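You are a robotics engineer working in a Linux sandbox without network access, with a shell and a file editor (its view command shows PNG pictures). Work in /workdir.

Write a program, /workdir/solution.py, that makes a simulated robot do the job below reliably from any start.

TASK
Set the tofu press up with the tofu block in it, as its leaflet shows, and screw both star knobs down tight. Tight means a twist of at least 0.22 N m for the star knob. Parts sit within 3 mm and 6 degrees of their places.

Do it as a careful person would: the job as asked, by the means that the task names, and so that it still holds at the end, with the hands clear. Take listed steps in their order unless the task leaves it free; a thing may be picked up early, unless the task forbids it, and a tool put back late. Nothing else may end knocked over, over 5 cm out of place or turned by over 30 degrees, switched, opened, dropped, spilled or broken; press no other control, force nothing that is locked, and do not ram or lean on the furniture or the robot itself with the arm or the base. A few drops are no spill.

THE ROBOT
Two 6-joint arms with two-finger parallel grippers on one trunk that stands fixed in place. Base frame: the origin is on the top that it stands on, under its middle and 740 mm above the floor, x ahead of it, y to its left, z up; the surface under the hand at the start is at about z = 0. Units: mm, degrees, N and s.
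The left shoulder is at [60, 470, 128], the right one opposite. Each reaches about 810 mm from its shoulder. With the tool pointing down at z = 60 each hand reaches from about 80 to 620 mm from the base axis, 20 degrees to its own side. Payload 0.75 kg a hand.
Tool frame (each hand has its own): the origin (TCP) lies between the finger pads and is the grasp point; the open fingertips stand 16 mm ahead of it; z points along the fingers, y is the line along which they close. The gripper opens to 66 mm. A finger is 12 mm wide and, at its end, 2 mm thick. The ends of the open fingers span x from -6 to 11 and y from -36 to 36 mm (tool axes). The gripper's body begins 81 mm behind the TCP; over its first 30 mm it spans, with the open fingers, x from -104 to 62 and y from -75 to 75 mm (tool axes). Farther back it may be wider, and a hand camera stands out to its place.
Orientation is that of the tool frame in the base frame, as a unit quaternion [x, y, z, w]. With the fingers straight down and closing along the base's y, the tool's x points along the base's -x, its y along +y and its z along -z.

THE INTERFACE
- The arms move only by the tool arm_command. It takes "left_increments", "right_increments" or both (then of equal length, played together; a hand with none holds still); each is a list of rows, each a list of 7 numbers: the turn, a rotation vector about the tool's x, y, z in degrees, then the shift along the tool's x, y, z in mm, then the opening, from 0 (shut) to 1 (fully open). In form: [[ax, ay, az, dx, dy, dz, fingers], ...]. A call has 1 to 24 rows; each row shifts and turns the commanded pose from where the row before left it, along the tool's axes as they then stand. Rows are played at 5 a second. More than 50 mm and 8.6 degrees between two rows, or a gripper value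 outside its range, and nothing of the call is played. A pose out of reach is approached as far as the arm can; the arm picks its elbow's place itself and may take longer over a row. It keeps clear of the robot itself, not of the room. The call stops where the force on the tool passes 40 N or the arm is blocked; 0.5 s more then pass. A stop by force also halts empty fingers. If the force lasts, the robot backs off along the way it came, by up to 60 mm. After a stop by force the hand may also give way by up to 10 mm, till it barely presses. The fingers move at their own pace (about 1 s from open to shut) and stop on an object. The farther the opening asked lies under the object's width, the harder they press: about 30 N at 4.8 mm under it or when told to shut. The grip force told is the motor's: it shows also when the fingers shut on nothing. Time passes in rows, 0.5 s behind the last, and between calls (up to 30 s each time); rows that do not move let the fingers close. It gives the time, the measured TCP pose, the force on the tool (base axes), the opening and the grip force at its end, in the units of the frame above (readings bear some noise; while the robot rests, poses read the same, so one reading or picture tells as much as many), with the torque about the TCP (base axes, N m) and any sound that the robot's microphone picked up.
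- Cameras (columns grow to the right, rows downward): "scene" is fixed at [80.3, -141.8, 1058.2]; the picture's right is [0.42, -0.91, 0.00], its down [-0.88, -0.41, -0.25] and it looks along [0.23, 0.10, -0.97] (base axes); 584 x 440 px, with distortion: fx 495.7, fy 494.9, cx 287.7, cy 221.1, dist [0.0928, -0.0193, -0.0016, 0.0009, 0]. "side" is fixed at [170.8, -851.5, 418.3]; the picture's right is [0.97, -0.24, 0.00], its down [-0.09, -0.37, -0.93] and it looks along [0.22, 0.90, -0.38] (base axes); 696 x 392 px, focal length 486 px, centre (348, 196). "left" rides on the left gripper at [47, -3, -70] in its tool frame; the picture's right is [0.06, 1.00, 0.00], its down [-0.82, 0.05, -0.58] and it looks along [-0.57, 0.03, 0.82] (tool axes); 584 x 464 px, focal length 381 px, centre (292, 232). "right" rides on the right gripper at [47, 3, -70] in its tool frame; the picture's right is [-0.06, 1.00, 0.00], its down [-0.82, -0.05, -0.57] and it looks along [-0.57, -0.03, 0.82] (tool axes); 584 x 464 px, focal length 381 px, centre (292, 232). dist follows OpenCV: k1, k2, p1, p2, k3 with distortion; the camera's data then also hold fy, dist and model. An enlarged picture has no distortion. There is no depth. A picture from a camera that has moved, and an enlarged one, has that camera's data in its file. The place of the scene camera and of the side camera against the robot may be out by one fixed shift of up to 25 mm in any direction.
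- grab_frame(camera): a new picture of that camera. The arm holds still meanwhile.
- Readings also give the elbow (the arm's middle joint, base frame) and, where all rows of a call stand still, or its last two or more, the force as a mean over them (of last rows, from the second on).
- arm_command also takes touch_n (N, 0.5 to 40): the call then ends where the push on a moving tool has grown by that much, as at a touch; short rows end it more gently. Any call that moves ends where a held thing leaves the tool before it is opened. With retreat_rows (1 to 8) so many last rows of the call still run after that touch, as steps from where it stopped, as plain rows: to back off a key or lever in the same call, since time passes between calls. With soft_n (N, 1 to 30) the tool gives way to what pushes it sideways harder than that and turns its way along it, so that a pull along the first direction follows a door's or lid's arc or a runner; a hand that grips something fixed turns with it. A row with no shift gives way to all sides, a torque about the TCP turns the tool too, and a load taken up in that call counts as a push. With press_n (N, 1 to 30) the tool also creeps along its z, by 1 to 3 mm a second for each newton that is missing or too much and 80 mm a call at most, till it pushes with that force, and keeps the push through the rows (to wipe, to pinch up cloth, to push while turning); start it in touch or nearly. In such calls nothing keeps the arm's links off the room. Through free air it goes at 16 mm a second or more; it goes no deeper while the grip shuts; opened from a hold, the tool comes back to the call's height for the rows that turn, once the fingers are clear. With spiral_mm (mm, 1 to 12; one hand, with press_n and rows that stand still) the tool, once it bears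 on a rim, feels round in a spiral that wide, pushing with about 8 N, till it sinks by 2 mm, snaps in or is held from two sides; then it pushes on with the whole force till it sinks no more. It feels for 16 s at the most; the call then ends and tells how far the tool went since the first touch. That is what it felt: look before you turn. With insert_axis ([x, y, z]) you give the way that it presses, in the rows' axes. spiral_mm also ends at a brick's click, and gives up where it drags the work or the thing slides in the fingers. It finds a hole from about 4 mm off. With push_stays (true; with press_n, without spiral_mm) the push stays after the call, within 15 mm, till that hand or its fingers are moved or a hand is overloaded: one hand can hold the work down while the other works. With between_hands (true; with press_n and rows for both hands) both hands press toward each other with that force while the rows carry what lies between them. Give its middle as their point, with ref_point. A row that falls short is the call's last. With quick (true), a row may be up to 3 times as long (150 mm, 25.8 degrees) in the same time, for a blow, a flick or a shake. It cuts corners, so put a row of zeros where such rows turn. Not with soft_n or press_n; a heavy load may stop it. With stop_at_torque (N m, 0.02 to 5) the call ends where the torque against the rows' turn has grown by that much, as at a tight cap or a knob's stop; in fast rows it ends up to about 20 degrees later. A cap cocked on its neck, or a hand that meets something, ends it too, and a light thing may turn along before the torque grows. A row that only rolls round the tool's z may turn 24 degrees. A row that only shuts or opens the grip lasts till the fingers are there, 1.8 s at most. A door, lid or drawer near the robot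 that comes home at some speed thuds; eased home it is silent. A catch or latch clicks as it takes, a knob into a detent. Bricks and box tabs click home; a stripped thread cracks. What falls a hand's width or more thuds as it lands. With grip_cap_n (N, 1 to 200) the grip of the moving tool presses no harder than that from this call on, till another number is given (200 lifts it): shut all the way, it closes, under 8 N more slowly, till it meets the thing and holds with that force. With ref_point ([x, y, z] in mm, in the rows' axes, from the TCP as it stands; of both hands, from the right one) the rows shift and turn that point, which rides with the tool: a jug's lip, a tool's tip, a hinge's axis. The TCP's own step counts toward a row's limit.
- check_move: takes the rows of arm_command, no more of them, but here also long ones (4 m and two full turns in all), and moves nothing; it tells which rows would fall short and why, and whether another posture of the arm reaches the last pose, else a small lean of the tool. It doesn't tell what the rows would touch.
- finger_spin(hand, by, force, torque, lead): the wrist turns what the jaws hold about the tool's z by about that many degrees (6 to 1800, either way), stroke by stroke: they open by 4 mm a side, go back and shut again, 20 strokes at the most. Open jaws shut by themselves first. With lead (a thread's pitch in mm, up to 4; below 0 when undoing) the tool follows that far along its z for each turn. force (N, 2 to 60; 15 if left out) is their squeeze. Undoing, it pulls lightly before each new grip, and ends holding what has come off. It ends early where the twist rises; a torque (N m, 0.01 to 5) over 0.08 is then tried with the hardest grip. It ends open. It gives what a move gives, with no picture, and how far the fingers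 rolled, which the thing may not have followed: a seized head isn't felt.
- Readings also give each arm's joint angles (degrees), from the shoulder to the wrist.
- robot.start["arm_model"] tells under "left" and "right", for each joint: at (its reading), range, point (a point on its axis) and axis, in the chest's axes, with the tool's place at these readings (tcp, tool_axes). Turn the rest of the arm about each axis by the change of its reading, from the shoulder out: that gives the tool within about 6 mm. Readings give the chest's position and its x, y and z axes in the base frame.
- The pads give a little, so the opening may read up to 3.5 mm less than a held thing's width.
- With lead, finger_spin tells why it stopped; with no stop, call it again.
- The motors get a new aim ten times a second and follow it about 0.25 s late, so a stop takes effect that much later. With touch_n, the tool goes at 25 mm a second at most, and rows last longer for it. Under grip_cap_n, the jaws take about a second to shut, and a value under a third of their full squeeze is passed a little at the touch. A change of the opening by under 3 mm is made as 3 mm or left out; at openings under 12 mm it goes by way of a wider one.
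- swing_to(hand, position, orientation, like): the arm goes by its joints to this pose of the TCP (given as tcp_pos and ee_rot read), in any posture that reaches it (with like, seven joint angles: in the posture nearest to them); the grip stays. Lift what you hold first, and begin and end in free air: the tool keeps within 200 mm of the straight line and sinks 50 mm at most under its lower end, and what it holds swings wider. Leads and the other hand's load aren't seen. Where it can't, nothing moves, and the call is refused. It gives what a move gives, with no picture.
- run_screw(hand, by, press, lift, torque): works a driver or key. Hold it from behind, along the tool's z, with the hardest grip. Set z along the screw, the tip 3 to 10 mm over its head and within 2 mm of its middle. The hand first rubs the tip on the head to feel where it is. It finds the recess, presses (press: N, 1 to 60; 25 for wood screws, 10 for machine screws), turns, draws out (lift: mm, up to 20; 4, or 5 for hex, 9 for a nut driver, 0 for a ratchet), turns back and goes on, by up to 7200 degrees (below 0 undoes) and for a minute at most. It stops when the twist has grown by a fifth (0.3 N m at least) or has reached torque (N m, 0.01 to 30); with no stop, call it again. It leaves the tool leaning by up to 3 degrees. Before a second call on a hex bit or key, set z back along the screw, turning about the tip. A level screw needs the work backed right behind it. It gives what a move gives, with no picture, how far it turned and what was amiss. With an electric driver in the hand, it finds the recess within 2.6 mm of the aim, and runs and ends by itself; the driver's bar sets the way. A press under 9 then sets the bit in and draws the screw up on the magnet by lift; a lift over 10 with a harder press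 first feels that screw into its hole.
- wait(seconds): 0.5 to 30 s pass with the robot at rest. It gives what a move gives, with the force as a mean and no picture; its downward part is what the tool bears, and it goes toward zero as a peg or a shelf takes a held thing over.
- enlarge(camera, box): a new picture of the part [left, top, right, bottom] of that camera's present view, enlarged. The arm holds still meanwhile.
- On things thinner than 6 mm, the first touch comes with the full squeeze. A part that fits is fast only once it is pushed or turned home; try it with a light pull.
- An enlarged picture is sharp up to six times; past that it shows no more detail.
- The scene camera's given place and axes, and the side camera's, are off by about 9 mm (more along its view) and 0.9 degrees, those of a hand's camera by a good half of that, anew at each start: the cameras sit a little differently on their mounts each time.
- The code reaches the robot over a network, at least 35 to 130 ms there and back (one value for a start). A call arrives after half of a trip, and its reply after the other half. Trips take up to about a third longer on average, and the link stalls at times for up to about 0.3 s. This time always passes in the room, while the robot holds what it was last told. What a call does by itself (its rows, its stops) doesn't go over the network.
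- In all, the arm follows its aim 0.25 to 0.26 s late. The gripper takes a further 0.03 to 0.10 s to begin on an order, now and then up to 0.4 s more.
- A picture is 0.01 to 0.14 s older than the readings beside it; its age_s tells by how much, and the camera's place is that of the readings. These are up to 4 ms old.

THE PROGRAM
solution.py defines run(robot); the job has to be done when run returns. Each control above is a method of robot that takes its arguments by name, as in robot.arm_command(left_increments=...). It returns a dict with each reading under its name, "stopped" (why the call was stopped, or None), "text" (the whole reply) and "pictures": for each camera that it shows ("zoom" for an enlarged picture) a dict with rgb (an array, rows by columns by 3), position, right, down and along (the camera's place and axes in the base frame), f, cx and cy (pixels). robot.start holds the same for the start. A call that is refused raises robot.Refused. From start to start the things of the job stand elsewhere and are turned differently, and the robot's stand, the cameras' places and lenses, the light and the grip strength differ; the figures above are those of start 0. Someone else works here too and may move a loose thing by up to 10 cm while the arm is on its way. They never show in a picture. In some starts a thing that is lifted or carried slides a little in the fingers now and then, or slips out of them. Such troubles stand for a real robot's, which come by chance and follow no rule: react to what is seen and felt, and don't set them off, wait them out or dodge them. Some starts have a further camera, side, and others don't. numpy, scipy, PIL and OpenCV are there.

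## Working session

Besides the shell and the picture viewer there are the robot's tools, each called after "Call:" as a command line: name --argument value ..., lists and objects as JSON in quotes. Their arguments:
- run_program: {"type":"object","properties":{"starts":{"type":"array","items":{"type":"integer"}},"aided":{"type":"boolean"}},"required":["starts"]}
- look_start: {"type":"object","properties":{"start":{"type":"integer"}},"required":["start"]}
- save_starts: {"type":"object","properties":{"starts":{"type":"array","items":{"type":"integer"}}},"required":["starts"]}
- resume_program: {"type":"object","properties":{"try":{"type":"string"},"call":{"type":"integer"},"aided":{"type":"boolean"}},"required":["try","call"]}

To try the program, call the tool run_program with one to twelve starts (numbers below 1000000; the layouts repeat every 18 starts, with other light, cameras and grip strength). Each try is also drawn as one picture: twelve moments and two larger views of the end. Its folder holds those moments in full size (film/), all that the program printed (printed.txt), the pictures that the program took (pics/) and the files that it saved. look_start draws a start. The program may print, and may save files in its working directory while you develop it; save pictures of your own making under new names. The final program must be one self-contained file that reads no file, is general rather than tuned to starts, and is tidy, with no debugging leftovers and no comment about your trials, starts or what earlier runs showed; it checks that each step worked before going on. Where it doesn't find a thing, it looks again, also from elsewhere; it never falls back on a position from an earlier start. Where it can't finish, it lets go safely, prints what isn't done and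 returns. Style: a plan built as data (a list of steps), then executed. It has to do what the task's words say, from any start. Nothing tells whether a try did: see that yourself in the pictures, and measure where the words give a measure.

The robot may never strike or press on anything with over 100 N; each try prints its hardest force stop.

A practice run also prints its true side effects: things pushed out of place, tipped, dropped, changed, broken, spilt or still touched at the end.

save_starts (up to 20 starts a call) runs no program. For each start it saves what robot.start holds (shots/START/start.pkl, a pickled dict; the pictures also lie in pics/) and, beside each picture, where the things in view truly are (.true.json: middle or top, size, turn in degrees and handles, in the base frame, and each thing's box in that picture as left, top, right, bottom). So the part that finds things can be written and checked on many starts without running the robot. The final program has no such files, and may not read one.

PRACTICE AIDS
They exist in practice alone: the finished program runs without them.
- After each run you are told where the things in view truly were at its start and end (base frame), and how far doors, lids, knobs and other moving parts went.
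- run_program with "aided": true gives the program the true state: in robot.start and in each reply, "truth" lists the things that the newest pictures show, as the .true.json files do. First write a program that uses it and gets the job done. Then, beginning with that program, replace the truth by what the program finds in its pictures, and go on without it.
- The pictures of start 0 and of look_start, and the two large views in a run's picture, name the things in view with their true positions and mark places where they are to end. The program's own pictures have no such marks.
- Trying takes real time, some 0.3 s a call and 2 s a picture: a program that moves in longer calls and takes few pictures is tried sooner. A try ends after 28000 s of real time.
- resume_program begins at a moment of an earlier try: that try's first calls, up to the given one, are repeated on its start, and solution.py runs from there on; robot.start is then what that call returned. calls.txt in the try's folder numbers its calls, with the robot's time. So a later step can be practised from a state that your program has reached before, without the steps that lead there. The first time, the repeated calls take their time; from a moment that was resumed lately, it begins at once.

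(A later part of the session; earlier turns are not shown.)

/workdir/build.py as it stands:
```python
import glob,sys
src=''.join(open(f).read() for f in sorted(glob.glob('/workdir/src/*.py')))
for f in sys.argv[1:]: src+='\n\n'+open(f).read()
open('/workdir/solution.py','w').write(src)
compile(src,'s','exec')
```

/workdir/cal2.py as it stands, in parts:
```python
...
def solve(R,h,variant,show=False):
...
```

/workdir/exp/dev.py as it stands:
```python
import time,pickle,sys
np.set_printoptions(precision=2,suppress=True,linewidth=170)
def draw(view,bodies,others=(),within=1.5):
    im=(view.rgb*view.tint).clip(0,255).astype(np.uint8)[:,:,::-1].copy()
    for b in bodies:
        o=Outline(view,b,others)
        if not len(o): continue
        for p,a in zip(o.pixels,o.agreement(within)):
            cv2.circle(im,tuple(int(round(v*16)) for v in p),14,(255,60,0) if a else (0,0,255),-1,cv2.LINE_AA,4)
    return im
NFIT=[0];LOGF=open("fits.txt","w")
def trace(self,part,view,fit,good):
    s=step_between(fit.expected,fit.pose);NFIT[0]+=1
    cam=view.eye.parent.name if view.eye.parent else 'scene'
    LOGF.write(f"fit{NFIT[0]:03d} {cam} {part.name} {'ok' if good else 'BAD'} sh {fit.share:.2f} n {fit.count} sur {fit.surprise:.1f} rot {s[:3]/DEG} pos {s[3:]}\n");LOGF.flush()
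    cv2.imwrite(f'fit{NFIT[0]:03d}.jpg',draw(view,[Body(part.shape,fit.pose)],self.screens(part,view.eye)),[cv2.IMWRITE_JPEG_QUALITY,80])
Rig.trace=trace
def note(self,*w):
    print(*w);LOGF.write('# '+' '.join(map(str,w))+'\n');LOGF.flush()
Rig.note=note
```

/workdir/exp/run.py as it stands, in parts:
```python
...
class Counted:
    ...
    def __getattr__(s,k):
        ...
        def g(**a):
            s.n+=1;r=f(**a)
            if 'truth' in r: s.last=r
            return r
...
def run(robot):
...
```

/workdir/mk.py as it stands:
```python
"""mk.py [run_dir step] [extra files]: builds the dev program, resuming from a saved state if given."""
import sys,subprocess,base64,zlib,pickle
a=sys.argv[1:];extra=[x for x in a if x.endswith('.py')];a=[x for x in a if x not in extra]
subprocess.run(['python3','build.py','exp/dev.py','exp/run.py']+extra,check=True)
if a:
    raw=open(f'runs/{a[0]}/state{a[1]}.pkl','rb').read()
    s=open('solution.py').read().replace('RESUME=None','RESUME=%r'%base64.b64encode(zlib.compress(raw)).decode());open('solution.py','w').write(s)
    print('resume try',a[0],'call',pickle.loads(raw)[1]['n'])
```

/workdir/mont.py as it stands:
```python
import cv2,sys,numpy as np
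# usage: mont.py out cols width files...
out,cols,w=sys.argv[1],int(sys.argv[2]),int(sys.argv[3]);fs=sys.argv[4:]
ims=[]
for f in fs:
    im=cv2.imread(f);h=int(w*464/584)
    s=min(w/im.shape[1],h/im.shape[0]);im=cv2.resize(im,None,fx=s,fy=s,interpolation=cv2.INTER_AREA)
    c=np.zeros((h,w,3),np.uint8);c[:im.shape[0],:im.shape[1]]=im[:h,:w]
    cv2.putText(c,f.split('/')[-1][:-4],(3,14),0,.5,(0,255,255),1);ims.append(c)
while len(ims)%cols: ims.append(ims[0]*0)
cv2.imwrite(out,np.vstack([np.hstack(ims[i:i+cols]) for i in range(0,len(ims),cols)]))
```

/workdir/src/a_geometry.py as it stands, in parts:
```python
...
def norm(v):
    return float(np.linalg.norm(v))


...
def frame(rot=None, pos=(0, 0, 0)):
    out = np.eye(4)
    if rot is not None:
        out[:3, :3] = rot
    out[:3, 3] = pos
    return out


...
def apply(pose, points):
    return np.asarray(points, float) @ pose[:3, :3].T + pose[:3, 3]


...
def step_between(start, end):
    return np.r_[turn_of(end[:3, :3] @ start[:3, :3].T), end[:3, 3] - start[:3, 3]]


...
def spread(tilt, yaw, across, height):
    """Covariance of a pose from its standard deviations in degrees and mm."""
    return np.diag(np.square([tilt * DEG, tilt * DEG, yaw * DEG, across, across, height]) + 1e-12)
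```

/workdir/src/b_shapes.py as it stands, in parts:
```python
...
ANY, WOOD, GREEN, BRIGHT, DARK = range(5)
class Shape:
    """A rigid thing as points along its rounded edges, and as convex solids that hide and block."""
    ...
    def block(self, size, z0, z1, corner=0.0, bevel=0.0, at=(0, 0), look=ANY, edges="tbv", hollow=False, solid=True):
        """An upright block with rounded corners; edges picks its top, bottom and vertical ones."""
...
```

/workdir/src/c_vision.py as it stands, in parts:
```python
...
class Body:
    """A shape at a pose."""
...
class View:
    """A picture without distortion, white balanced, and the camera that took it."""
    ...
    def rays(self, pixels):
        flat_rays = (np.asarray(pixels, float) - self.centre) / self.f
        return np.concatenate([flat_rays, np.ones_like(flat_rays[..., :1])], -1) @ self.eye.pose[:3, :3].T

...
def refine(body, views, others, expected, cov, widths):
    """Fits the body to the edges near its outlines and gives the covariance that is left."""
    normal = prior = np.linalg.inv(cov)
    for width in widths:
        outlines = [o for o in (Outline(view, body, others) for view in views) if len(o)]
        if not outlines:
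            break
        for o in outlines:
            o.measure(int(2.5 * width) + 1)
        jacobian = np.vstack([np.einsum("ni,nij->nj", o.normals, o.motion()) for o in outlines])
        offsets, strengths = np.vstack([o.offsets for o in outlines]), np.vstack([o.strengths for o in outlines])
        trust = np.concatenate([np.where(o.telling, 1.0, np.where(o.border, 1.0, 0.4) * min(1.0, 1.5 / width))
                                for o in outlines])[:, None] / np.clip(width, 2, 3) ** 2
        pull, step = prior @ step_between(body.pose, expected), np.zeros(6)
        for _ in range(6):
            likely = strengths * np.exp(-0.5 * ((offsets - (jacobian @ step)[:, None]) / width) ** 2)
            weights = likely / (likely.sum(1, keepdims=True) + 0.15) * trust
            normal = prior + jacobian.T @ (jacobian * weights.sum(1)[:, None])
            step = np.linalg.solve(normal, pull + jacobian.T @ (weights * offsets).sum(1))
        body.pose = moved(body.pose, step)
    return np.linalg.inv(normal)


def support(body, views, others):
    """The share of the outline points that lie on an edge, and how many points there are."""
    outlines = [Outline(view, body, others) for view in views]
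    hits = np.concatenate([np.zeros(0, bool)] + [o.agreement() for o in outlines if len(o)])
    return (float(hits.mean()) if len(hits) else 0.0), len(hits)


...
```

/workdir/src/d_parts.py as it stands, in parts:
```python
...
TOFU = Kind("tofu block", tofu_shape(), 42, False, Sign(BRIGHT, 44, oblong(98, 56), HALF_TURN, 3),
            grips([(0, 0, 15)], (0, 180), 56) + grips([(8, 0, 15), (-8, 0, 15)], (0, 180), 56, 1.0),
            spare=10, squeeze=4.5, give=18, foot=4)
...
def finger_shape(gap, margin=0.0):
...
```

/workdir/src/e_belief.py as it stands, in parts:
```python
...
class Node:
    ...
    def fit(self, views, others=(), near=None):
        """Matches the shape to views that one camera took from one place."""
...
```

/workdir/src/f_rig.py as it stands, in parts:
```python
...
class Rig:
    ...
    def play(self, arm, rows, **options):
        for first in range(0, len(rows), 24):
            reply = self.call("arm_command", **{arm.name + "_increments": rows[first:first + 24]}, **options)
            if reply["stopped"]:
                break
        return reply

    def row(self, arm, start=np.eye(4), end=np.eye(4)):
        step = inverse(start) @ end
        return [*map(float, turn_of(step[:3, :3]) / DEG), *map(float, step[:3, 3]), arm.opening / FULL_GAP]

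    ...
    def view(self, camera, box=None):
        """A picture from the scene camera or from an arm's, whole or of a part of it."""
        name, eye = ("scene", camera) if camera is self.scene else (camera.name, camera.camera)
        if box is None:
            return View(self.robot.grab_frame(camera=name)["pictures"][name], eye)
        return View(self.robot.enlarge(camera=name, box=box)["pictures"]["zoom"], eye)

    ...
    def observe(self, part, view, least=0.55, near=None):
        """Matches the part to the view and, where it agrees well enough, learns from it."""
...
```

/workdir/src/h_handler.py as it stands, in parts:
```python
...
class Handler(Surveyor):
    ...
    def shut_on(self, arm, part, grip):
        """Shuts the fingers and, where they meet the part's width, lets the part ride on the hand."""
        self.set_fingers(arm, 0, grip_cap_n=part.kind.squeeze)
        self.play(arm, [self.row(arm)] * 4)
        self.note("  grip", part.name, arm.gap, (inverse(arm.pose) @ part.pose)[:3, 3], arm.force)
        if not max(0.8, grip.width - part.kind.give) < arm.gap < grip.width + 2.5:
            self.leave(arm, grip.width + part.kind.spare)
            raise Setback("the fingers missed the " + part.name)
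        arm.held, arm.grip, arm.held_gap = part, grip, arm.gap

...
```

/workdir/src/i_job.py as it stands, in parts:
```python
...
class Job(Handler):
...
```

Call:
resume_program --try "014_start11" --call 132 --aided true

```text
start 11: the program ran to its end; ended at 206 s after 52 calls; force stops 0; side effects: none; picture: runs/015_start11/film.png
truly, at the start (base frame, mm): press base middle [254.0, 87.0, 66.0], turned 98.0 degrees; drip pan middle [440.0, 309.0, 11.0], turned 91.0 degrees; draining grid middle [237.0, 286.0, 19.0], turned 180.0 degrees; tofu block middle [320.0, 487.0, 25.0], turned -102.0 degrees; pressing board middle [435.0, -205.0, 17.0], turned -94.0 degrees; steel collar middle [121.0, -14.0, 4.0], turned -79.0 degrees; spacer sleeve middle [423.0, 170.0, 12.0], turned -65.0 degrees; steel collar middle [239.0, -76.0, 4.0], turned 72.0 degrees; spacer sleeve middle [255.0, -203.0, 12.0], turned 39.0 degrees; star knob middle [325.0, -291.0, 11.0], turned 112.0 degrees; star knob middle [425.0, 45.0, 11.0], turned 177.0 degrees; tofu press leaflet middle [624.0, 93.0, 133.0], turned -92.0 degrees; tofu dish middle [320.0, 487.0, 5.0], turned -102.0 degrees
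truly, at the end (base frame, mm): press base middle [254.0, 87.0, 66.0], turned 98.0 degrees; drip pan middle [256.0, 87.0, 31.0], turned 98.0 degrees; draining grid middle [258.0, 84.0, 43.0], turned 98.0 degrees; tofu block middle [262.0, 83.0, 67.0], turned 97.0 degrees; pressing board middle [435.0, -205.0, 17.0], turned -94.0 degrees; steel collar middle [121.0, -14.0, 4.0], turned -79.0 degrees; spacer sleeve middle [423.0, 170.0, 12.0], turned -65.0 degrees; steel collar middle [239.0, -76.0, 4.0], turned 72.0 degrees; spacer sleeve middle [255.0, -203.0, 12.0], turned 39.0 degrees; star knob middle [325.0, -291.0, 11.0], turned 112.0 degrees; star knob middle [425.0, 45.0, 11.0], turned 177.0 degrees; tofu dish middle [320.0, 487.0, 5.0], turned -102.0 degrees; salt pot middle [307.0, -740.0, 21.0], turned -90.0 degrees; juice glass middle [397.0, -740.0, 43.0], turned -90.0 degrees; pepper shaker middle [237.0, -840.0, 31.0], turned -90.0 degrees
```

```bash
cd /workdir && ./lg 015_start11 40; ls runs/015_start11/*.jpg | wc -l; python3 mont.py tmp/a.jpg 4 480 runs/015_start11/fit0{03,04,05,06,07,08,09,10}.jpg
```

```text
# PARTS [('leaflet', [529.0, 93.0]), ('base', [256.0, 85.0]), ('board', [437.0, -210.0]), ('pan', [257.0, 85.0]), ('grid', [257.0, 85.0]), ('block', [322.0, 484.0]), ('knob', [427.0, 41.0]), ('knob', [328.0, -296.0]), ('collar', [
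# == 2 put the tofu on the grid call 133 cpu 0
fit001 left tofu block ok sh 0.84 n 160 sur 0.6 rot [-0.01 -0.04 -0.16] pos [0.99 1. 0.96]
# hold tofu block left 0.48 [ 0. 0. 15.] 0.0 lean 0 
fit002 left tofu block ok sh 0.99 n 140 sur 0.3 rot [-0. 0.01 0.18] pos [-0.33 0.51 -0.2 ]
# grip tofu block 49.2 [-0.59 -0.8 30.63] [0.3 0.1 2.5]
fit003 left tofu block ok sh 0.60 n 93 sur 34.9 rot [ 1.8 3.94 -0.3 ] pos [ 3.38 -0.56 -6.64]
# load [-0.74 -3.17 36.48] 5.606065882670081 46.8
fit004 left tofu block ok sh 0.70 n 74 sur 19.3 rot [2.49 2.98 0.69] pos [-2.22 4.22 -4.63]
# load [ 3.57 -4.33 41.13] 3.941616221022224 46.8
fit005 left base ok sh 0.96 n 78 sur 0.1 rot [-0.01 -0.02 -0.03] pos [-0.05 0.01 0.16]
fit006 left tofu block ok sh 0.96 n 75 sur 0.4 rot [0.19 0.38 0.06] pos [-0.24 -0.23 -0.1 ]
# load [ 3.39 -4.56 41.23] 0.23598303467918924 46.8
fit007 left base ok sh 0.98 n 96 sur 1.6 rot [-0. -0.02 -0.02] pos [0.14 0.28 0.9 ]
# down [-0.93 0.36 0.48] [-1. 0.4 4.3]
# down [-0.82 0.57 -1.93] [-1.5 -0.3 4.6]
# down [-0.51 0.18 -3.73] [-1.3 1.2 5.7]
# down [-0.07 -0. -6.93] [-1.5 0.8 4.1]
# down [ 0.34 -0.5 -8.33] [-2. 1.2 3.8]
# down [ 0.46 -0.38 -9.84] [-2.1 -0.2 4. ]
# down [ 0.28 -0.08 -12.42] [-1.6 -0.9 3.5]
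fit008 left base ok sh 0.88 n 458 sur 0.2 rot [-0.03 -0.05 0.08] pos [ 0.46 0.05 -0.1 ]
fit009 left tofu block BAD sh 0.62 n 146 sur 75.3 rot [-0.53 -0.76 0.94] pos [ 8.2 -9.79 9.5 ]
# CONFIRM tofu block False [0.39 0. 0.07 0. ]
Traceback (most recent call last):
  File "solution.py", line 1717, in run
    g.note('==',i,step.words,'call',g.robot.n,'cpu',round(time.process_time()));step.action(g,step)
  File "solution.py", line 1551, in lay
    self.confirm(arm, part, step)
  File "solution.py", line 1536, in confirm
    raise Setback("the " + part.name + " does not sit right")
<run_path>.Setback: the tofu block does not sit right
9[ WARN:0@0.034] global loadsave.cpp:275 findDecoder imread_('runs/015_start11/fit010.jpg'): can't open/read file: check file path/integrity
Traceback (most recent call last):
  File "/workdir/mont.py", line 7, in <module>
    s=min(w/im.shape[1],h/im.shape[0]);im=cv2.resize(im,None,fx=s,fy=s,interpolation=cv2.INTER_AREA)
            ^^^^^^^^
AttributeError: 'NoneType' object has no attribute 'shape'
```

View /workdir/tmp/a.jpg

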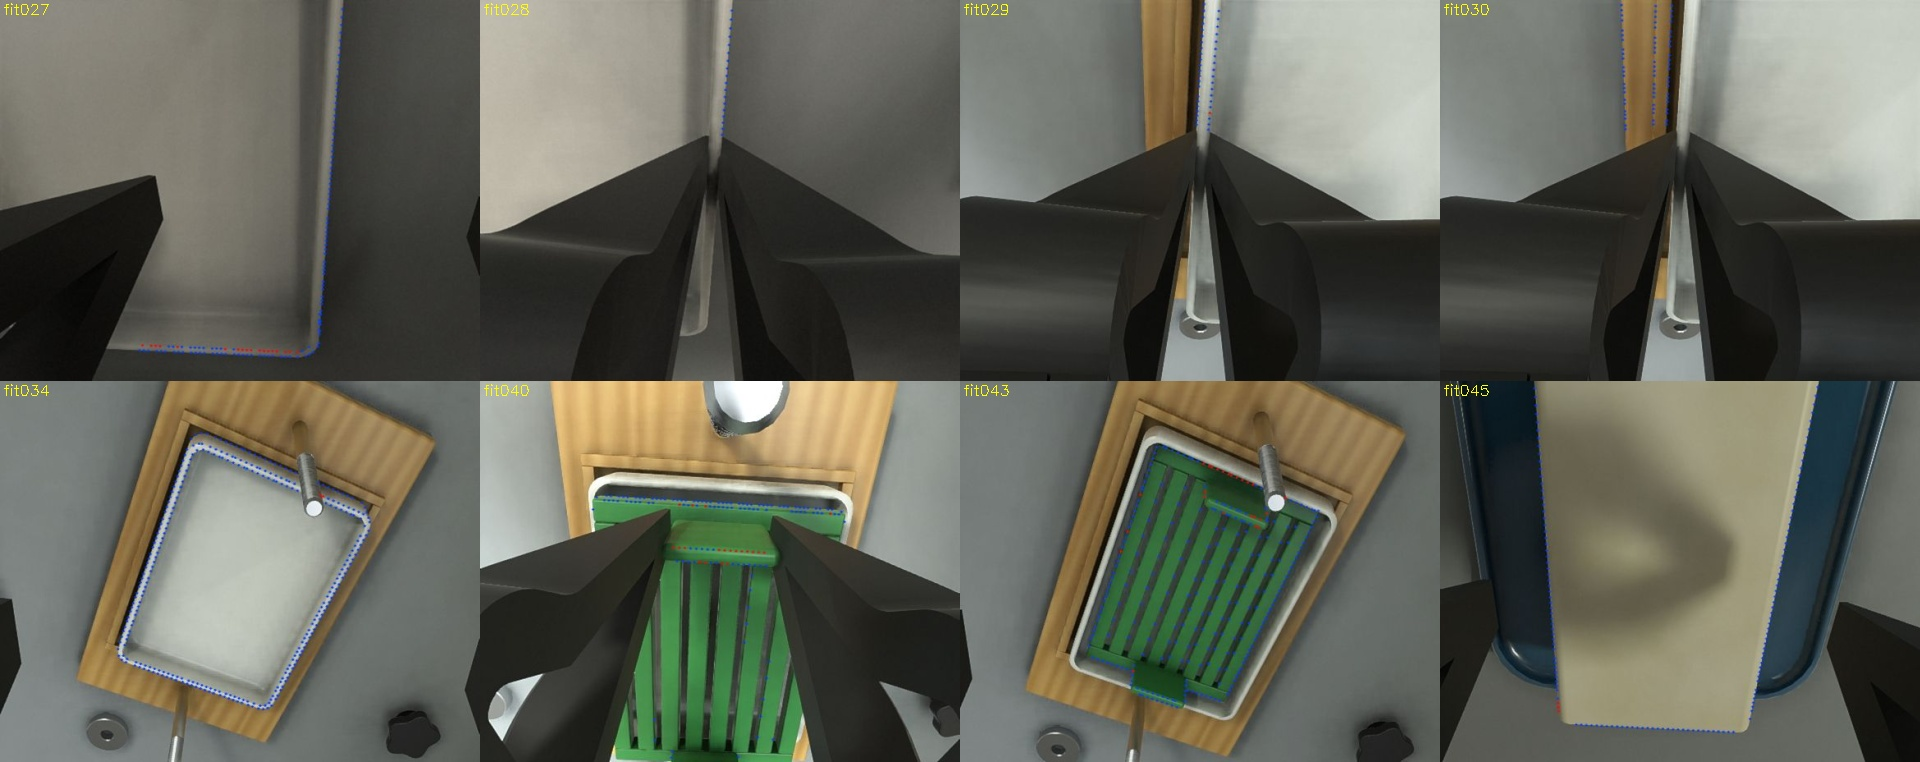

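```bash
cd /workdir && python3 mont.py tmp/a.jpg 4 400 runs/015_start11/fit0{03,04,06,09}.jpg; sed -n '1,12p' runs/015_start11/calls.txt | cut -c1-150
```

```text
1 0.8 s arm_command
2 1.8 s arm_command
3 4.8 s arm_command
4 4.8 s grab_frame
5 8.9 s arm_command
6 8.9 s grab_frame
7 9.2 s grab_frame
8 9.5 s enlarge
9 10.0 s enlarge
10 10.5 s enlarge
11 11.6 s enlarge
12 12.3 s enlarge
```

View /workdir/tmp/a.jpg

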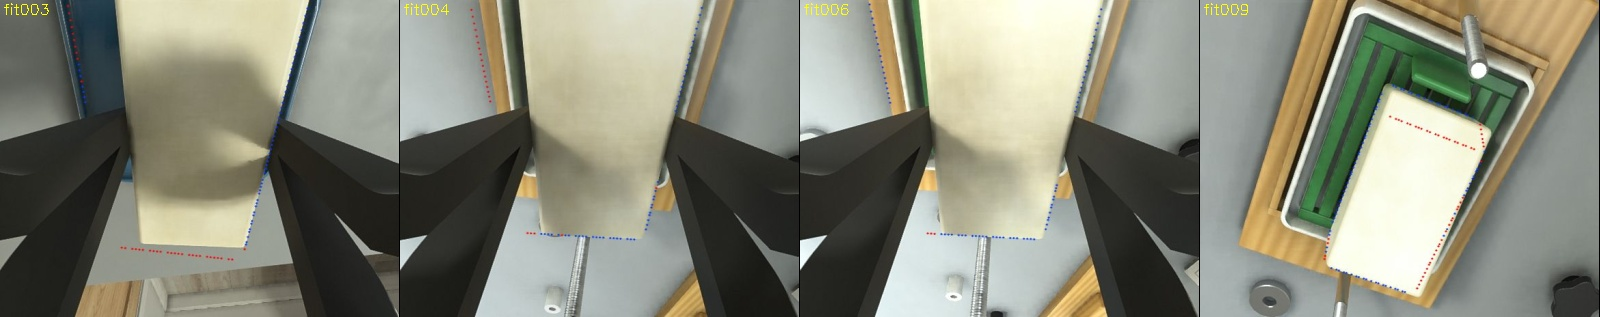

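```bash
cd /workdir && ls runs/015_start11/pics | head -30 | tr '\n' ' '; cat > t5.py <<'E'
from devlib import *
from PIL import Image
def load(f):
    j=json.load(open(f[:-4]+'.json'));j['rgb']=np.array(Image.open(f).convert('RGB'));return j
i,d=pickle.load(open('runs/014_start11/state2.pkl','rb'))
mount=d['locals'][13]
fs=sorted(glob.glob('runs/015_start11/pics/*left.png'))
print(mount[:3,3],fs[-6:])
print(load(fs[0]).keys())
for f in fs[2:5]:
    p=load(f);p.setdefault('f',p.get('focal'))
    v=View(p,Body(None,mount))
    best=[]
    for w in (46,47,48,49,50,51):
      for L in (98,102,106):
       for H in (42,44,46):
        s=Shape();s.block((L,w),0,H,corner=2.4,bevel=2.4,look=BRIGHT)
        P=frame(np.diag([-1.,1,-1]),(-0.59,0,30.63+(H-42)/2))
        b=Body(s,P);oth=[Body(finger_shape(47,1.5),np.eye(4))]
        refine(b,[v],oth,P,spread(.5,1,.3,.2),(6,4,2.5,1.5,1))
        st=step_between(P,b.pose);best.append((round(float(st@np.linalg.solve(spread(.5,1,.3,.2),st)),1),w,L,H,round(support(b,[v],oth)[0],2)))
    print(f,sorted([b for b in best if b[-1]>.85])[:6])
E
python3 t5.py
```

```text
154_zoom.json 154_zoom.png 157_left.json 157_left.png 158_zoom.json 158_zoom.png 161_left.json 161_left.png 162_zoom.json 162_zoom.png 174_left.json 174_left.png 179_left.json 179_left.png 186_left.json 186_left.png 207_left.json 207_left.png 208_zoom.json 208_zoom.png 209_left.json 209_left.png 210_zoom.json 210_zoom.png 212_scene.json 212_scene.png [ 46.74  -3.28 -72.1 ] ['runs/015_start11/pics/161_left.png', 'runs/015_start11/pics/174_left.png', 'runs/015_start11/pics/179_left.png', 'runs/015_start11/pics/186_left.png', 'runs/015_start11/pics/207_left.png', 'runs/015_start11/pics/209_left.png']
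dict_keys(['position', 'right', 'down', 'along', 'f', 'cx', 'cy', 'age_s', 'rgb'])
runs/015_start11/pics/174_left.png []
runs/015_start11/pics/179_left.png []
runs/015_start11/pics/186_left.png []
```

```bash
cd /workdir && cat > t5.py <<'E'
from devlib import *
from PIL import Image
def load(f):
    j=json.load(open(f[:-4]+'.json'));j['rgb']=np.array(Image.open(f).convert('RGB'));return j
i,d=pickle.load(open('runs/014_start11/state2.pkl','rb'))
mount=d['locals'][13]
for f in ('174','179','186'):
    p=load(f'runs/015_start11/pics/{f}_left.png');v=View(p,Body(None,mount))
    r,g,b=cv2.split(p['rgb'].astype(float))
    def back(px,z=-10.7):
        ray=v.rays(np.array(px,float));return (mount[:3,3]+ray*(z-mount[2,3])/ray[2])[:2]
    if f=='174':
        m=(r>b+12)&(g>b+8)
        for y in (10,60,120,250,300,340):
            xs=np.flatnonzero(m[y,130:470])+130;print(y,back([xs[0],y]),back([xs[-1],y]))
    col=(r+g)[300:400,290];k=np.argmax(-np.diff(cv2.GaussianBlur((r-b)[300:400,250:251],(1,3),0)[:,0]))+300;print(f,k,back([250,k+.5]))
E
python3 t5.py
```

```text
10 [ 40.89 -19.97] [43.39 19.06]
60 [ 34.4  -19.99] [36.9  19.05]
120 [ 25.33 -20.02] [27.82 19.14]
250 [ -1.31 -19.9 ] [ 1.13 18.69]
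300 [-15.4  -20.36] [-12.9  19.3]
340 [-28.93 -20.43] [-26.44  19.17]
174 357 [-34.89  -8.51]
179 344 [-29.85  -8.52]
186 344 [-29.85  -8.52]
```

```bash
cd /workdir && python3 mont.py tmp/a.jpg 3 584 runs/015_start11/pics/{161_left,174_left,186_left}.png; ls runs/015_start11/film; grep -n "" runs/015_start11/calls.txt | sed -n '133,165p' | cut -d: -f2 | tr '\n' ';'
```

```text
00_0s.png
01_20s.png
02_34s.png
03_55s.png
04_75s.png
05_89s.png
06_108s.png
07_121s.png
08_145s.png
09_171s.png
10_190s.png
11_206s.png
133 146.2 s wait;134 150.8 s arm_command;135 150.9 s grab_frame;136 150.9 s enlarge;137 152.9 s arm_command;138 152.9 s grab_frame;139 153.0 s enlarge;140 154.2 s arm_command;141 155.2 s arm_command;142 156.3 s arm_command;143 157.3 s arm_command;144 158.0 s arm_command;145 158.8 s arm_command;146 159.6 s arm_command;147 161.3 s arm_command;148 162.7 s arm_command;149 164.9 s arm_command;150 165.0 s grab_frame;151 171.0 s arm_command;152 175.9 s arm_command;153 176.7 s arm_command;154 176.7 s grab_frame;155 177.8 s arm_command;156 178.5 s arm_command;157 179.4 s arm_command;158 180.1 s arm_command;159 180.9 s arm_command;160 180.9 s grab_frame;161 182.1 s arm_command;162 183.1 s arm_command;163 184.2 s arm_command;164 185.2 s arm_command;165 186.0 s arm_command;
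```

View /workdir/tmp/a.jpg

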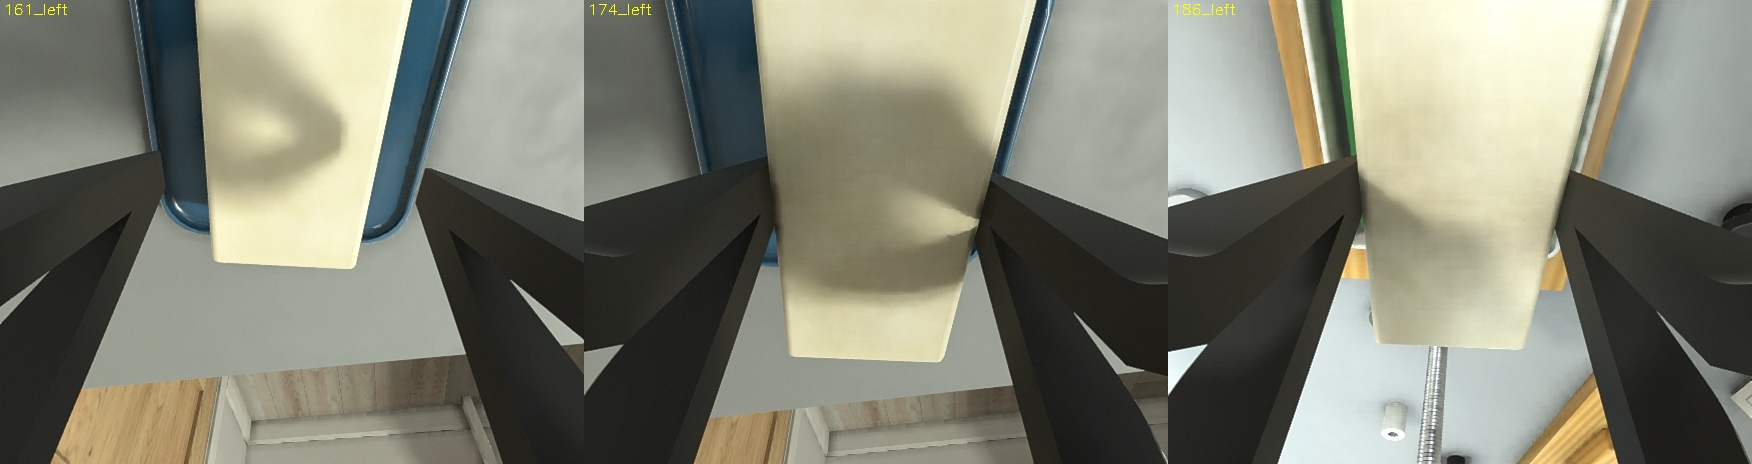

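View /workdir/runs/015_start11/film.png

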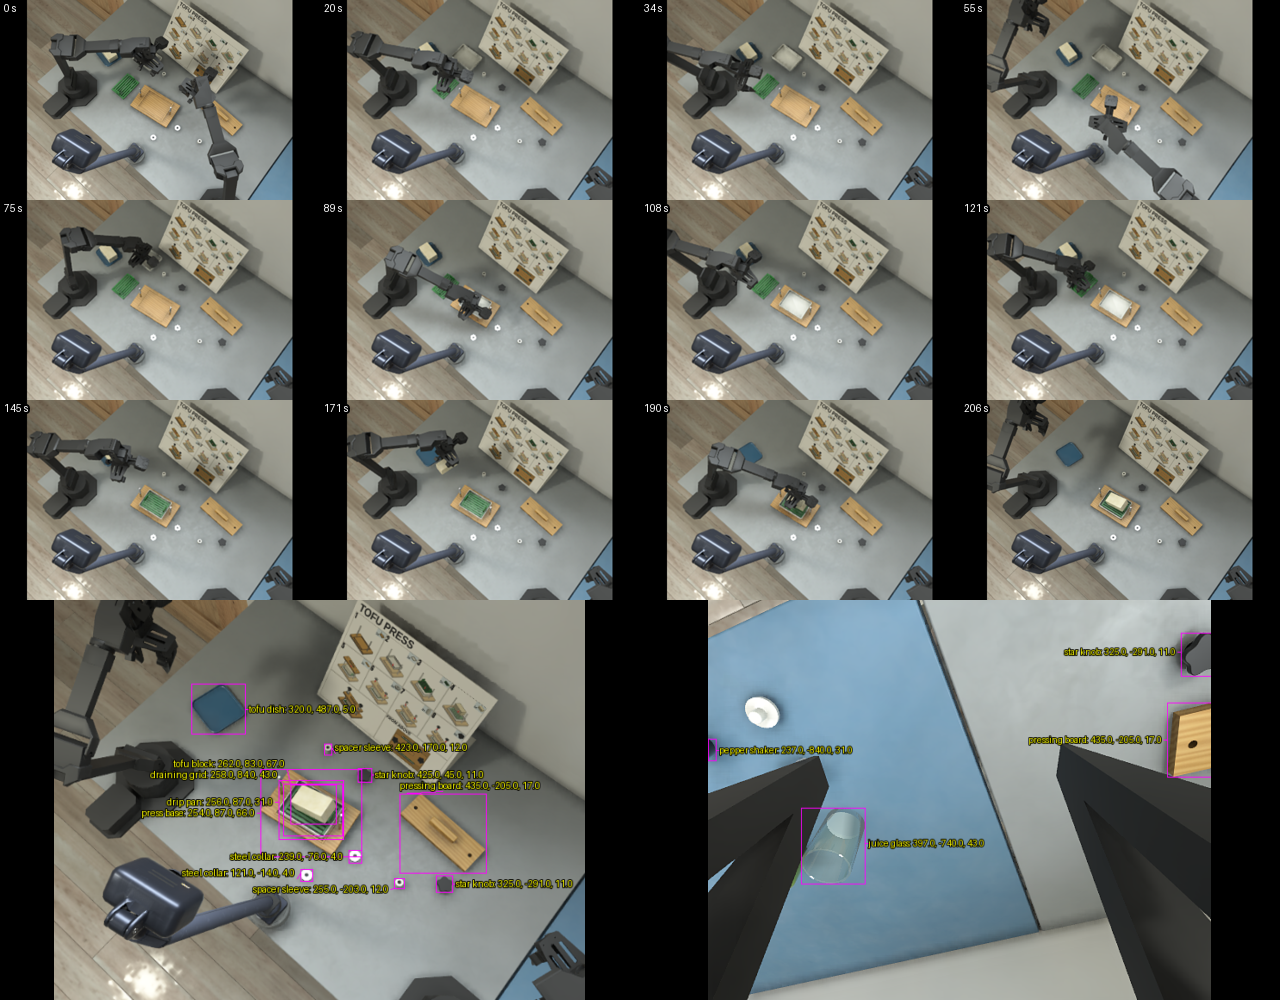

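```bash
cd /workdir && python3 - <<'E'
p='src/h_handler.py';s=open(p).read()
s=s.replace('''        self.play(arm, [self.row(arm)] * 4)
''','''        for _ in range(6):
            before = arm.gap
            self.play(arm, [self.row(arm)] * 3)
            if before - arm.gap < 0.3:
                break
''')
open(p,'w').write(s)
p='exp/dev.py';s=open(p).read()
s=s.replace('''pos {s[3:]}\\n")''','''pos {s[3:]}{true_of(self,part,fit)}\\n")''')
s+='''
def true_of(g,part,fit):
    r=getattr(g.robot,'last',None)
    if not r or part is g.leaflet: return ''
    t=r['truth'];t=t['things'] if isinstance(t,dict) else t
    c=apply(fit.pose,Z*part.kind.height/2)
    t=[x for x in t if x['name']=={'base':'press base'}.get(part.name,part.name)]
    if not t: return ''
    x=min(t,key=lambda x:norm(c-x['centre']))
    return f" TRUE-est {(x['centre']-c).round()} tilt {x.get('tilt')}"+(f" {x['size']}" if part.kind is TOFU else '')
'''
open(p,'w').write(s)
p='exp/run.py';s=open(p).read()
s=s.replace("if 'truth' in r: s.last=r","if 'truth' in r and r['truth']: s.last=r")
open(p,'w').write(s)
E
cat > exp/t_tofu.py <<'E'
_rise=Job.rise
def rise(self,arm,h):
    if arm.held:
        self.note('before rise',arm.gap);self.observe(arm.held,self.view(arm),least=2)
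    _rise(self,arm,h)
Job.rise=rise
PLAN=PLAN[:3]
E
python3 mk.py 014_start11 2 exp/t_tofu.py
```

```text
resume try 014_start11 call 132
```

Call:
resume_program --try "014_start11" --call 132 --aided true

```text
start 11: the program ran to its end; ended at 171 s after 23 calls; force stops 0; side effects: none; picture: runs/016_start11/film.png
truly, at the start (base frame, mm): press base middle [254.0, 87.0, 66.0], turned 98.0 degrees; drip pan middle [440.0, 309.0, 11.0], turned 91.0 degrees; draining grid middle [237.0, 286.0, 19.0], turned 180.0 degrees; tofu block middle [320.0, 487.0, 25.0], turned -102.0 degrees; pressing board middle [435.0, -205.0, 17.0], turned -94.0 degrees; steel collar middle [121.0, -14.0, 4.0], turned -79.0 degrees; spacer sleeve middle [423.0, 170.0, 12.0], turned -65.0 degrees; steel collar middle [239.0, -76.0, 4.0], turned 72.0 degrees; spacer sleeve middle [255.0, -203.0, 12.0], turned 39.0 degrees; star knob middle [325.0, -291.0, 11.0], turned 112.0 degrees; star knob middle [425.0, 45.0, 11.0], turned 177.0 degrees; tofu press leaflet middle [624.0, 93.0, 133.0], turned -92.0 degrees; tofu dish middle [320.0, 487.0, 5.0], turned -102.0 degrees
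truly, at the end (base frame, mm): press base middle [254.0, 87.0, 66.0], turned 98.0 degrees; drip pan middle [256.0, 87.0, 31.0], turned 98.0 degrees; draining grid middle [256.0, 87.0, 43.0], turned 98.0 degrees; tofu block middle [315.0, 486.0, 25.0], turned -103.0 degrees; pressing board middle [435.0, -205.0, 17.0], turned -94.0 degrees; steel collar middle [121.0, -14.0, 4.0], turned -79.0 degrees; spacer sleeve middle [423.0, 170.0, 12.0], turned -65.0 degrees; steel collar middle [239.0, -76.0, 4.0], turned 72.0 degrees; spacer sleeve middle [255.0, -203.0, 12.0], turned 39.0 degrees; star knob middle [325.0, -291.0, 11.0], turned 112.0 degrees; star knob middle [425.0, 45.0, 11.0], turned 177.0 degrees; tofu dish middle [320.0, 487.0, 5.0], turned -102.0 degrees; juice glass middle [397.0, -740.0, 43.0], turned -90.0 degrees; pepper shaker middle [237.0, -840.0, 31.0], turned -90.0 degrees
```

```bash
cd /workdir && ./lg 016_start11 40
```

```text
# PARTS [('leaflet', [529.0, 93.0]), ('base', [256.0, 85.0]), ('board', [437.0, -210.0]), ('pan', [257.0, 85.0]), ('grid', [257.0, 85.0]), ('block', [322.0, 484.0]), ('knob', [427.0, 41.0]), ('knob', [328.0, -296.0]), ('collar', [
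# == 2 put the tofu on the grid call 133 cpu 0
fit001 left tofu block ok sh 0.83 n 160 sur 0.5 rot [-0. -0. 0.01] pos [0.44 1.51 0.45] TRUE-est [-2. 1. -0.] tilt 0 [98.0, 56.0, 42.0]
# hold tofu block left 0.48 [ 0. 0. 15.] 0.0 lean 0 
fit002 left tofu block ok sh 0.99 n 141 sur 1.1 rot [-0.01 -0.07 -0.07] pos [0.69 0.5 0.83] TRUE-est [-3. 1. -1.] tilt 0 [98.0, 56.0, 42.0]
# grip tofu block 49.2 [ 0.79 -0.2 30.26] [-1. -0.6 1.2]
# before rise 49.2
fit003 left tofu block BAD sh 0.90 n 69 sur 19.5 rot [-3.35 0.03 -1.05] pos [-3.83 0.04 1.28] TRUE-est [ 2. -1. -2.] tilt 0 [98.0, 56.0, 42.0]
fit004 left tofu block BAD sh 0.80 n 87 sur 149.0 rot [-3.59 3.44 1.1 ] pos [ 2.15 -10.46 -15.98] TRUE-est [ -6. 9. -14.] tilt 1 [98.0, 56.0, 42.0]
fit005 left tofu block ok sh 0.78 n 96 sur 38.3 rot [ 0.78 -0.05 -0.43] pos [ 1.28 11.52 -36.84] TRUE-est [ -4. -11. 6.] tilt 1 [98.0, 56.0, 42.0]
# load [-10.85 0.47 66.75] 1.4315277923884702 49.2
Traceback (most recent call last):
  File "solution.py", line 1548, in lay
    part, goal = arm.held, self.bring(arm, lambda: self.seat_of(step), rise)
  File "solution.py", line 1449, in bring
    self.travel(arm, shifted(goal(), Z * rise))
  File "solution.py", line 1130, in travel
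    raise Setback("the " + arm.name + " arm was stopped: " + reply["stopped"])
<run_path>.Setback: the left arm was stopped: stopped in row 1 (left hand): the held thing left the tool; the commanded pose is now the measured one
```

```bash
cd /workdir && ls && wc -l src/*.py exp/*.py && cat mk.py && cat exp/dev.py && cat exp/run.py && cat lg
```

```text
build.py
cal.py
cal2.py
cal3.py
devlib.py
dims.py
dims2.py
exp
fing.py
fit1.py
lg
mk.py
mont.py
old
pics
plan_test.py
replay1.py
runs
shots
smoke.py
solution.py
src
start0
t1.py
t2.py
t3.py
t4.py
t5.py
tmp
tools_list.py
tools_mont.py
tools_reach.py
   108 src/a_geometry.py
   126 src/b_shapes.py
   322 src/c_vision.py
   179 src/d_parts.py
   180 src/e_belief.py
   231 src/f_rig.py
   101 src/g_survey.py
   229 src/h_handler.py
   184 src/i_job.py
    35 exp/base0.py
    35 exp/common.py
    30 exp/dev.py
    57 exp/e1.py
    64 exp/e2.py
    64 exp/e3.py
    44 exp/e4.py
    20 exp/e5.py
    32 exp/e6.py
    26 exp/e7.py
    15 exp/e8.py
    13 exp/e9.py
    42 exp/run.py
     7 exp/t_tofu.py
  2144 total
"""mk.py [run_dir step] [extra files]: builds the dev program, resuming from a saved state if given."""
import sys,subprocess,base64,zlib,pickle
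a=sys.argv[1:];extra=[x for x in a if x.endswith('.py')];a=[x for x in a if x not in extra]
subprocess.run(['python3','build.py','exp/dev.py','exp/run.py']+extra,check=True)
if a:
    raw=open(f'runs/{a[0]}/state{a[1]}.pkl','rb').read()
    s=open('solution.py').read().replace('RESUME=None','RESUME=%r'%base64.b64encode(zlib.compress(raw)).decode());open('solution.py','w').write(s)
    print('resume try',a[0],'call',pickle.loads(raw)[1]['n'])
import time,pickle,sys
np.set_printoptions(precision=2,suppress=True,linewidth=170)
def draw(view,bodies,others=(),within=1.5):
    im=(view.rgb*view.tint).clip(0,255).astype(np.uint8)[:,:,::-1].copy()
    for b in bodies:
        o=Outline(view,b,others)
        if not len(o): continue
        for p,a in zip(o.pixels,o.agreement(within)):
            cv2.circle(im,tuple(int(round(v*16)) for v in p),14,(255,60,0) if a else (0,0,255),-1,cv2.LINE_AA,4)
    return im
NFIT=[0];LOGF=open("fits.txt","w")
def trace(self,part,view,fit,good):
    s=step_between(fit.expected,fit.pose);NFIT[0]+=1
    cam=view.eye.parent.name if view.eye.parent else 'scene'
    LOGF.write(f"fit{NFIT[0]:03d} {cam} {part.name} {'ok' if good else 'BAD'} sh {fit.share:.2f} n {fit.count} sur {fit.surprise:.1f} rot {s[:3]/DEG} pos {s[3:]}{true_of(self,part,fit)}\n");LOGF.flush()
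    cv2.imwrite(f'fit{NFIT[0]:03d}.jpg',draw(view,[Body(part.shape,fit.pose)],self.screens(part,view.eye)),[cv2.IMWRITE_JPEG_QUALITY,80])
Rig.trace=trace
def note(self,*w):
    print(*w);LOGF.write('# '+' '.join(map(str,w))+'\n');LOGF.flush()
Rig.note=note

def true_of(g,part,fit):
    r=getattr(g.robot,'last',None)
    if not r or part is g.leaflet: return ''
    t=r['truth'];t=t['things'] if isinstance(t,dict) else t
    c=apply(fit.pose,Z*part.kind.height/2)
    t=[x for x in t if x['name']=={'base':'press base'}.get(part.name,part.name)]
    if not t: return ''
    x=min(t,key=lambda x:norm(c-x['centre']))
    return f" TRUE-est {(x['centre']-c).round()} tilt {x.get('tilt')}"+(f" {x['size']}" if part.kind is TOFU else '')
import traceback,base64,zlib,os
NAMES={'base':'press base','leaflet':'tofu press leaflet'}
RESUME=None
class Counted:
    def __init__(s,robot,n=0): s.robot=robot;s.n=n;s.start=robot.start;s.Refused=robot.Refused;s.last=None
    def __getattr__(s,k):
        f=getattr(s.robot,k)
        def g(**a):
            s.n+=1;r=f(**a)
            if 'truth' in r and r['truth']: s.last=r
            return r
        return g
def snapshot(g):
    nodes=[g.scene]+g.inventory+[n for a in g.arms for n in(a.camera,a.fingers)]
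    start={k:v for k,v in g.robot.start.items() if k not in('pictures','truth')}
    start['pictures']={c:{k:v for k,v in p.items() if k!='rgb'} for c,p in g.robot.start['pictures'].items()}
    return dict(n=g.robot.n,start=start,cov=g.belief.cov,locals=[n.local for n in nodes],child=[p.parent is g.base for p in g.inventory],found=[p.found for p in g.inventory],
        arms=[(a.offset,a.slack,a.read,a.gap,a.opening) for a in g.arms],seated={k:g.inventory.index(p) for k,p in g.seated.items()})
def restore(robot,d):
    r=Counted(robot,d['n']);r.start=d['start'];g=Job(r)
    nodes=[g.scene]+g.inventory+[n for a in g.arms for n in(a.camera,a.fingers)]
    for n,l in zip(nodes,d['locals']): n.local=l
    for p,c,f in zip(g.inventory,d['child'],d['found']): p.parent=g.base if c else None;p.found=f
    for a,v in zip(g.arms,d['arms']): a.offset,a.slack,a.read,a.gap,a.opening=v;a.correct(0,0)
    g.belief.cov=d['cov'];g.seated={k:g.inventory[i] for k,i in d['seated'].items()}
    g.call('wait',seconds=0.5)
    return g
def run(robot):
    first=0
    if RESUME: first,d=pickle.loads(zlib.decompress(base64.b64decode(RESUME)));g=restore(robot,d)
    else: g=Job(Counted(robot))
    try:
        if not RESUME: g.wake()
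        g.note('PARTS',[(p.name.split()[-1],p.pose[:2,3].round().tolist()) for p in g.parts])
        for i,step in list(enumerate(PLAN))[first:]:
            pickle.dump((i,snapshot(g)),open(f'state{i}.pkl','wb'))
            g.note('==',i,step.words,'call',g.robot.n,'cpu',round(time.process_time()));step.action(g,step)
    except Exception: traceback.print_exc(file=sys.stdout,limit=-3)
    try:
        for a in g.arms: g.park(a)
    except Exception: pass
    robot.grab_frame(camera='scene');print(' '*2500)
#!/bin/bash
# lg RUN [lines]: tail of fits + traceback
tail -n ${2:-30} runs/$1/fits.txt | cut -c1-230 | sed 's/  */ /g'
sed 's/ *$//' runs/$1/printed.txt | grep -A12 Traceback | grep -v '^ *[~^]*$' | cut -c1-200
```

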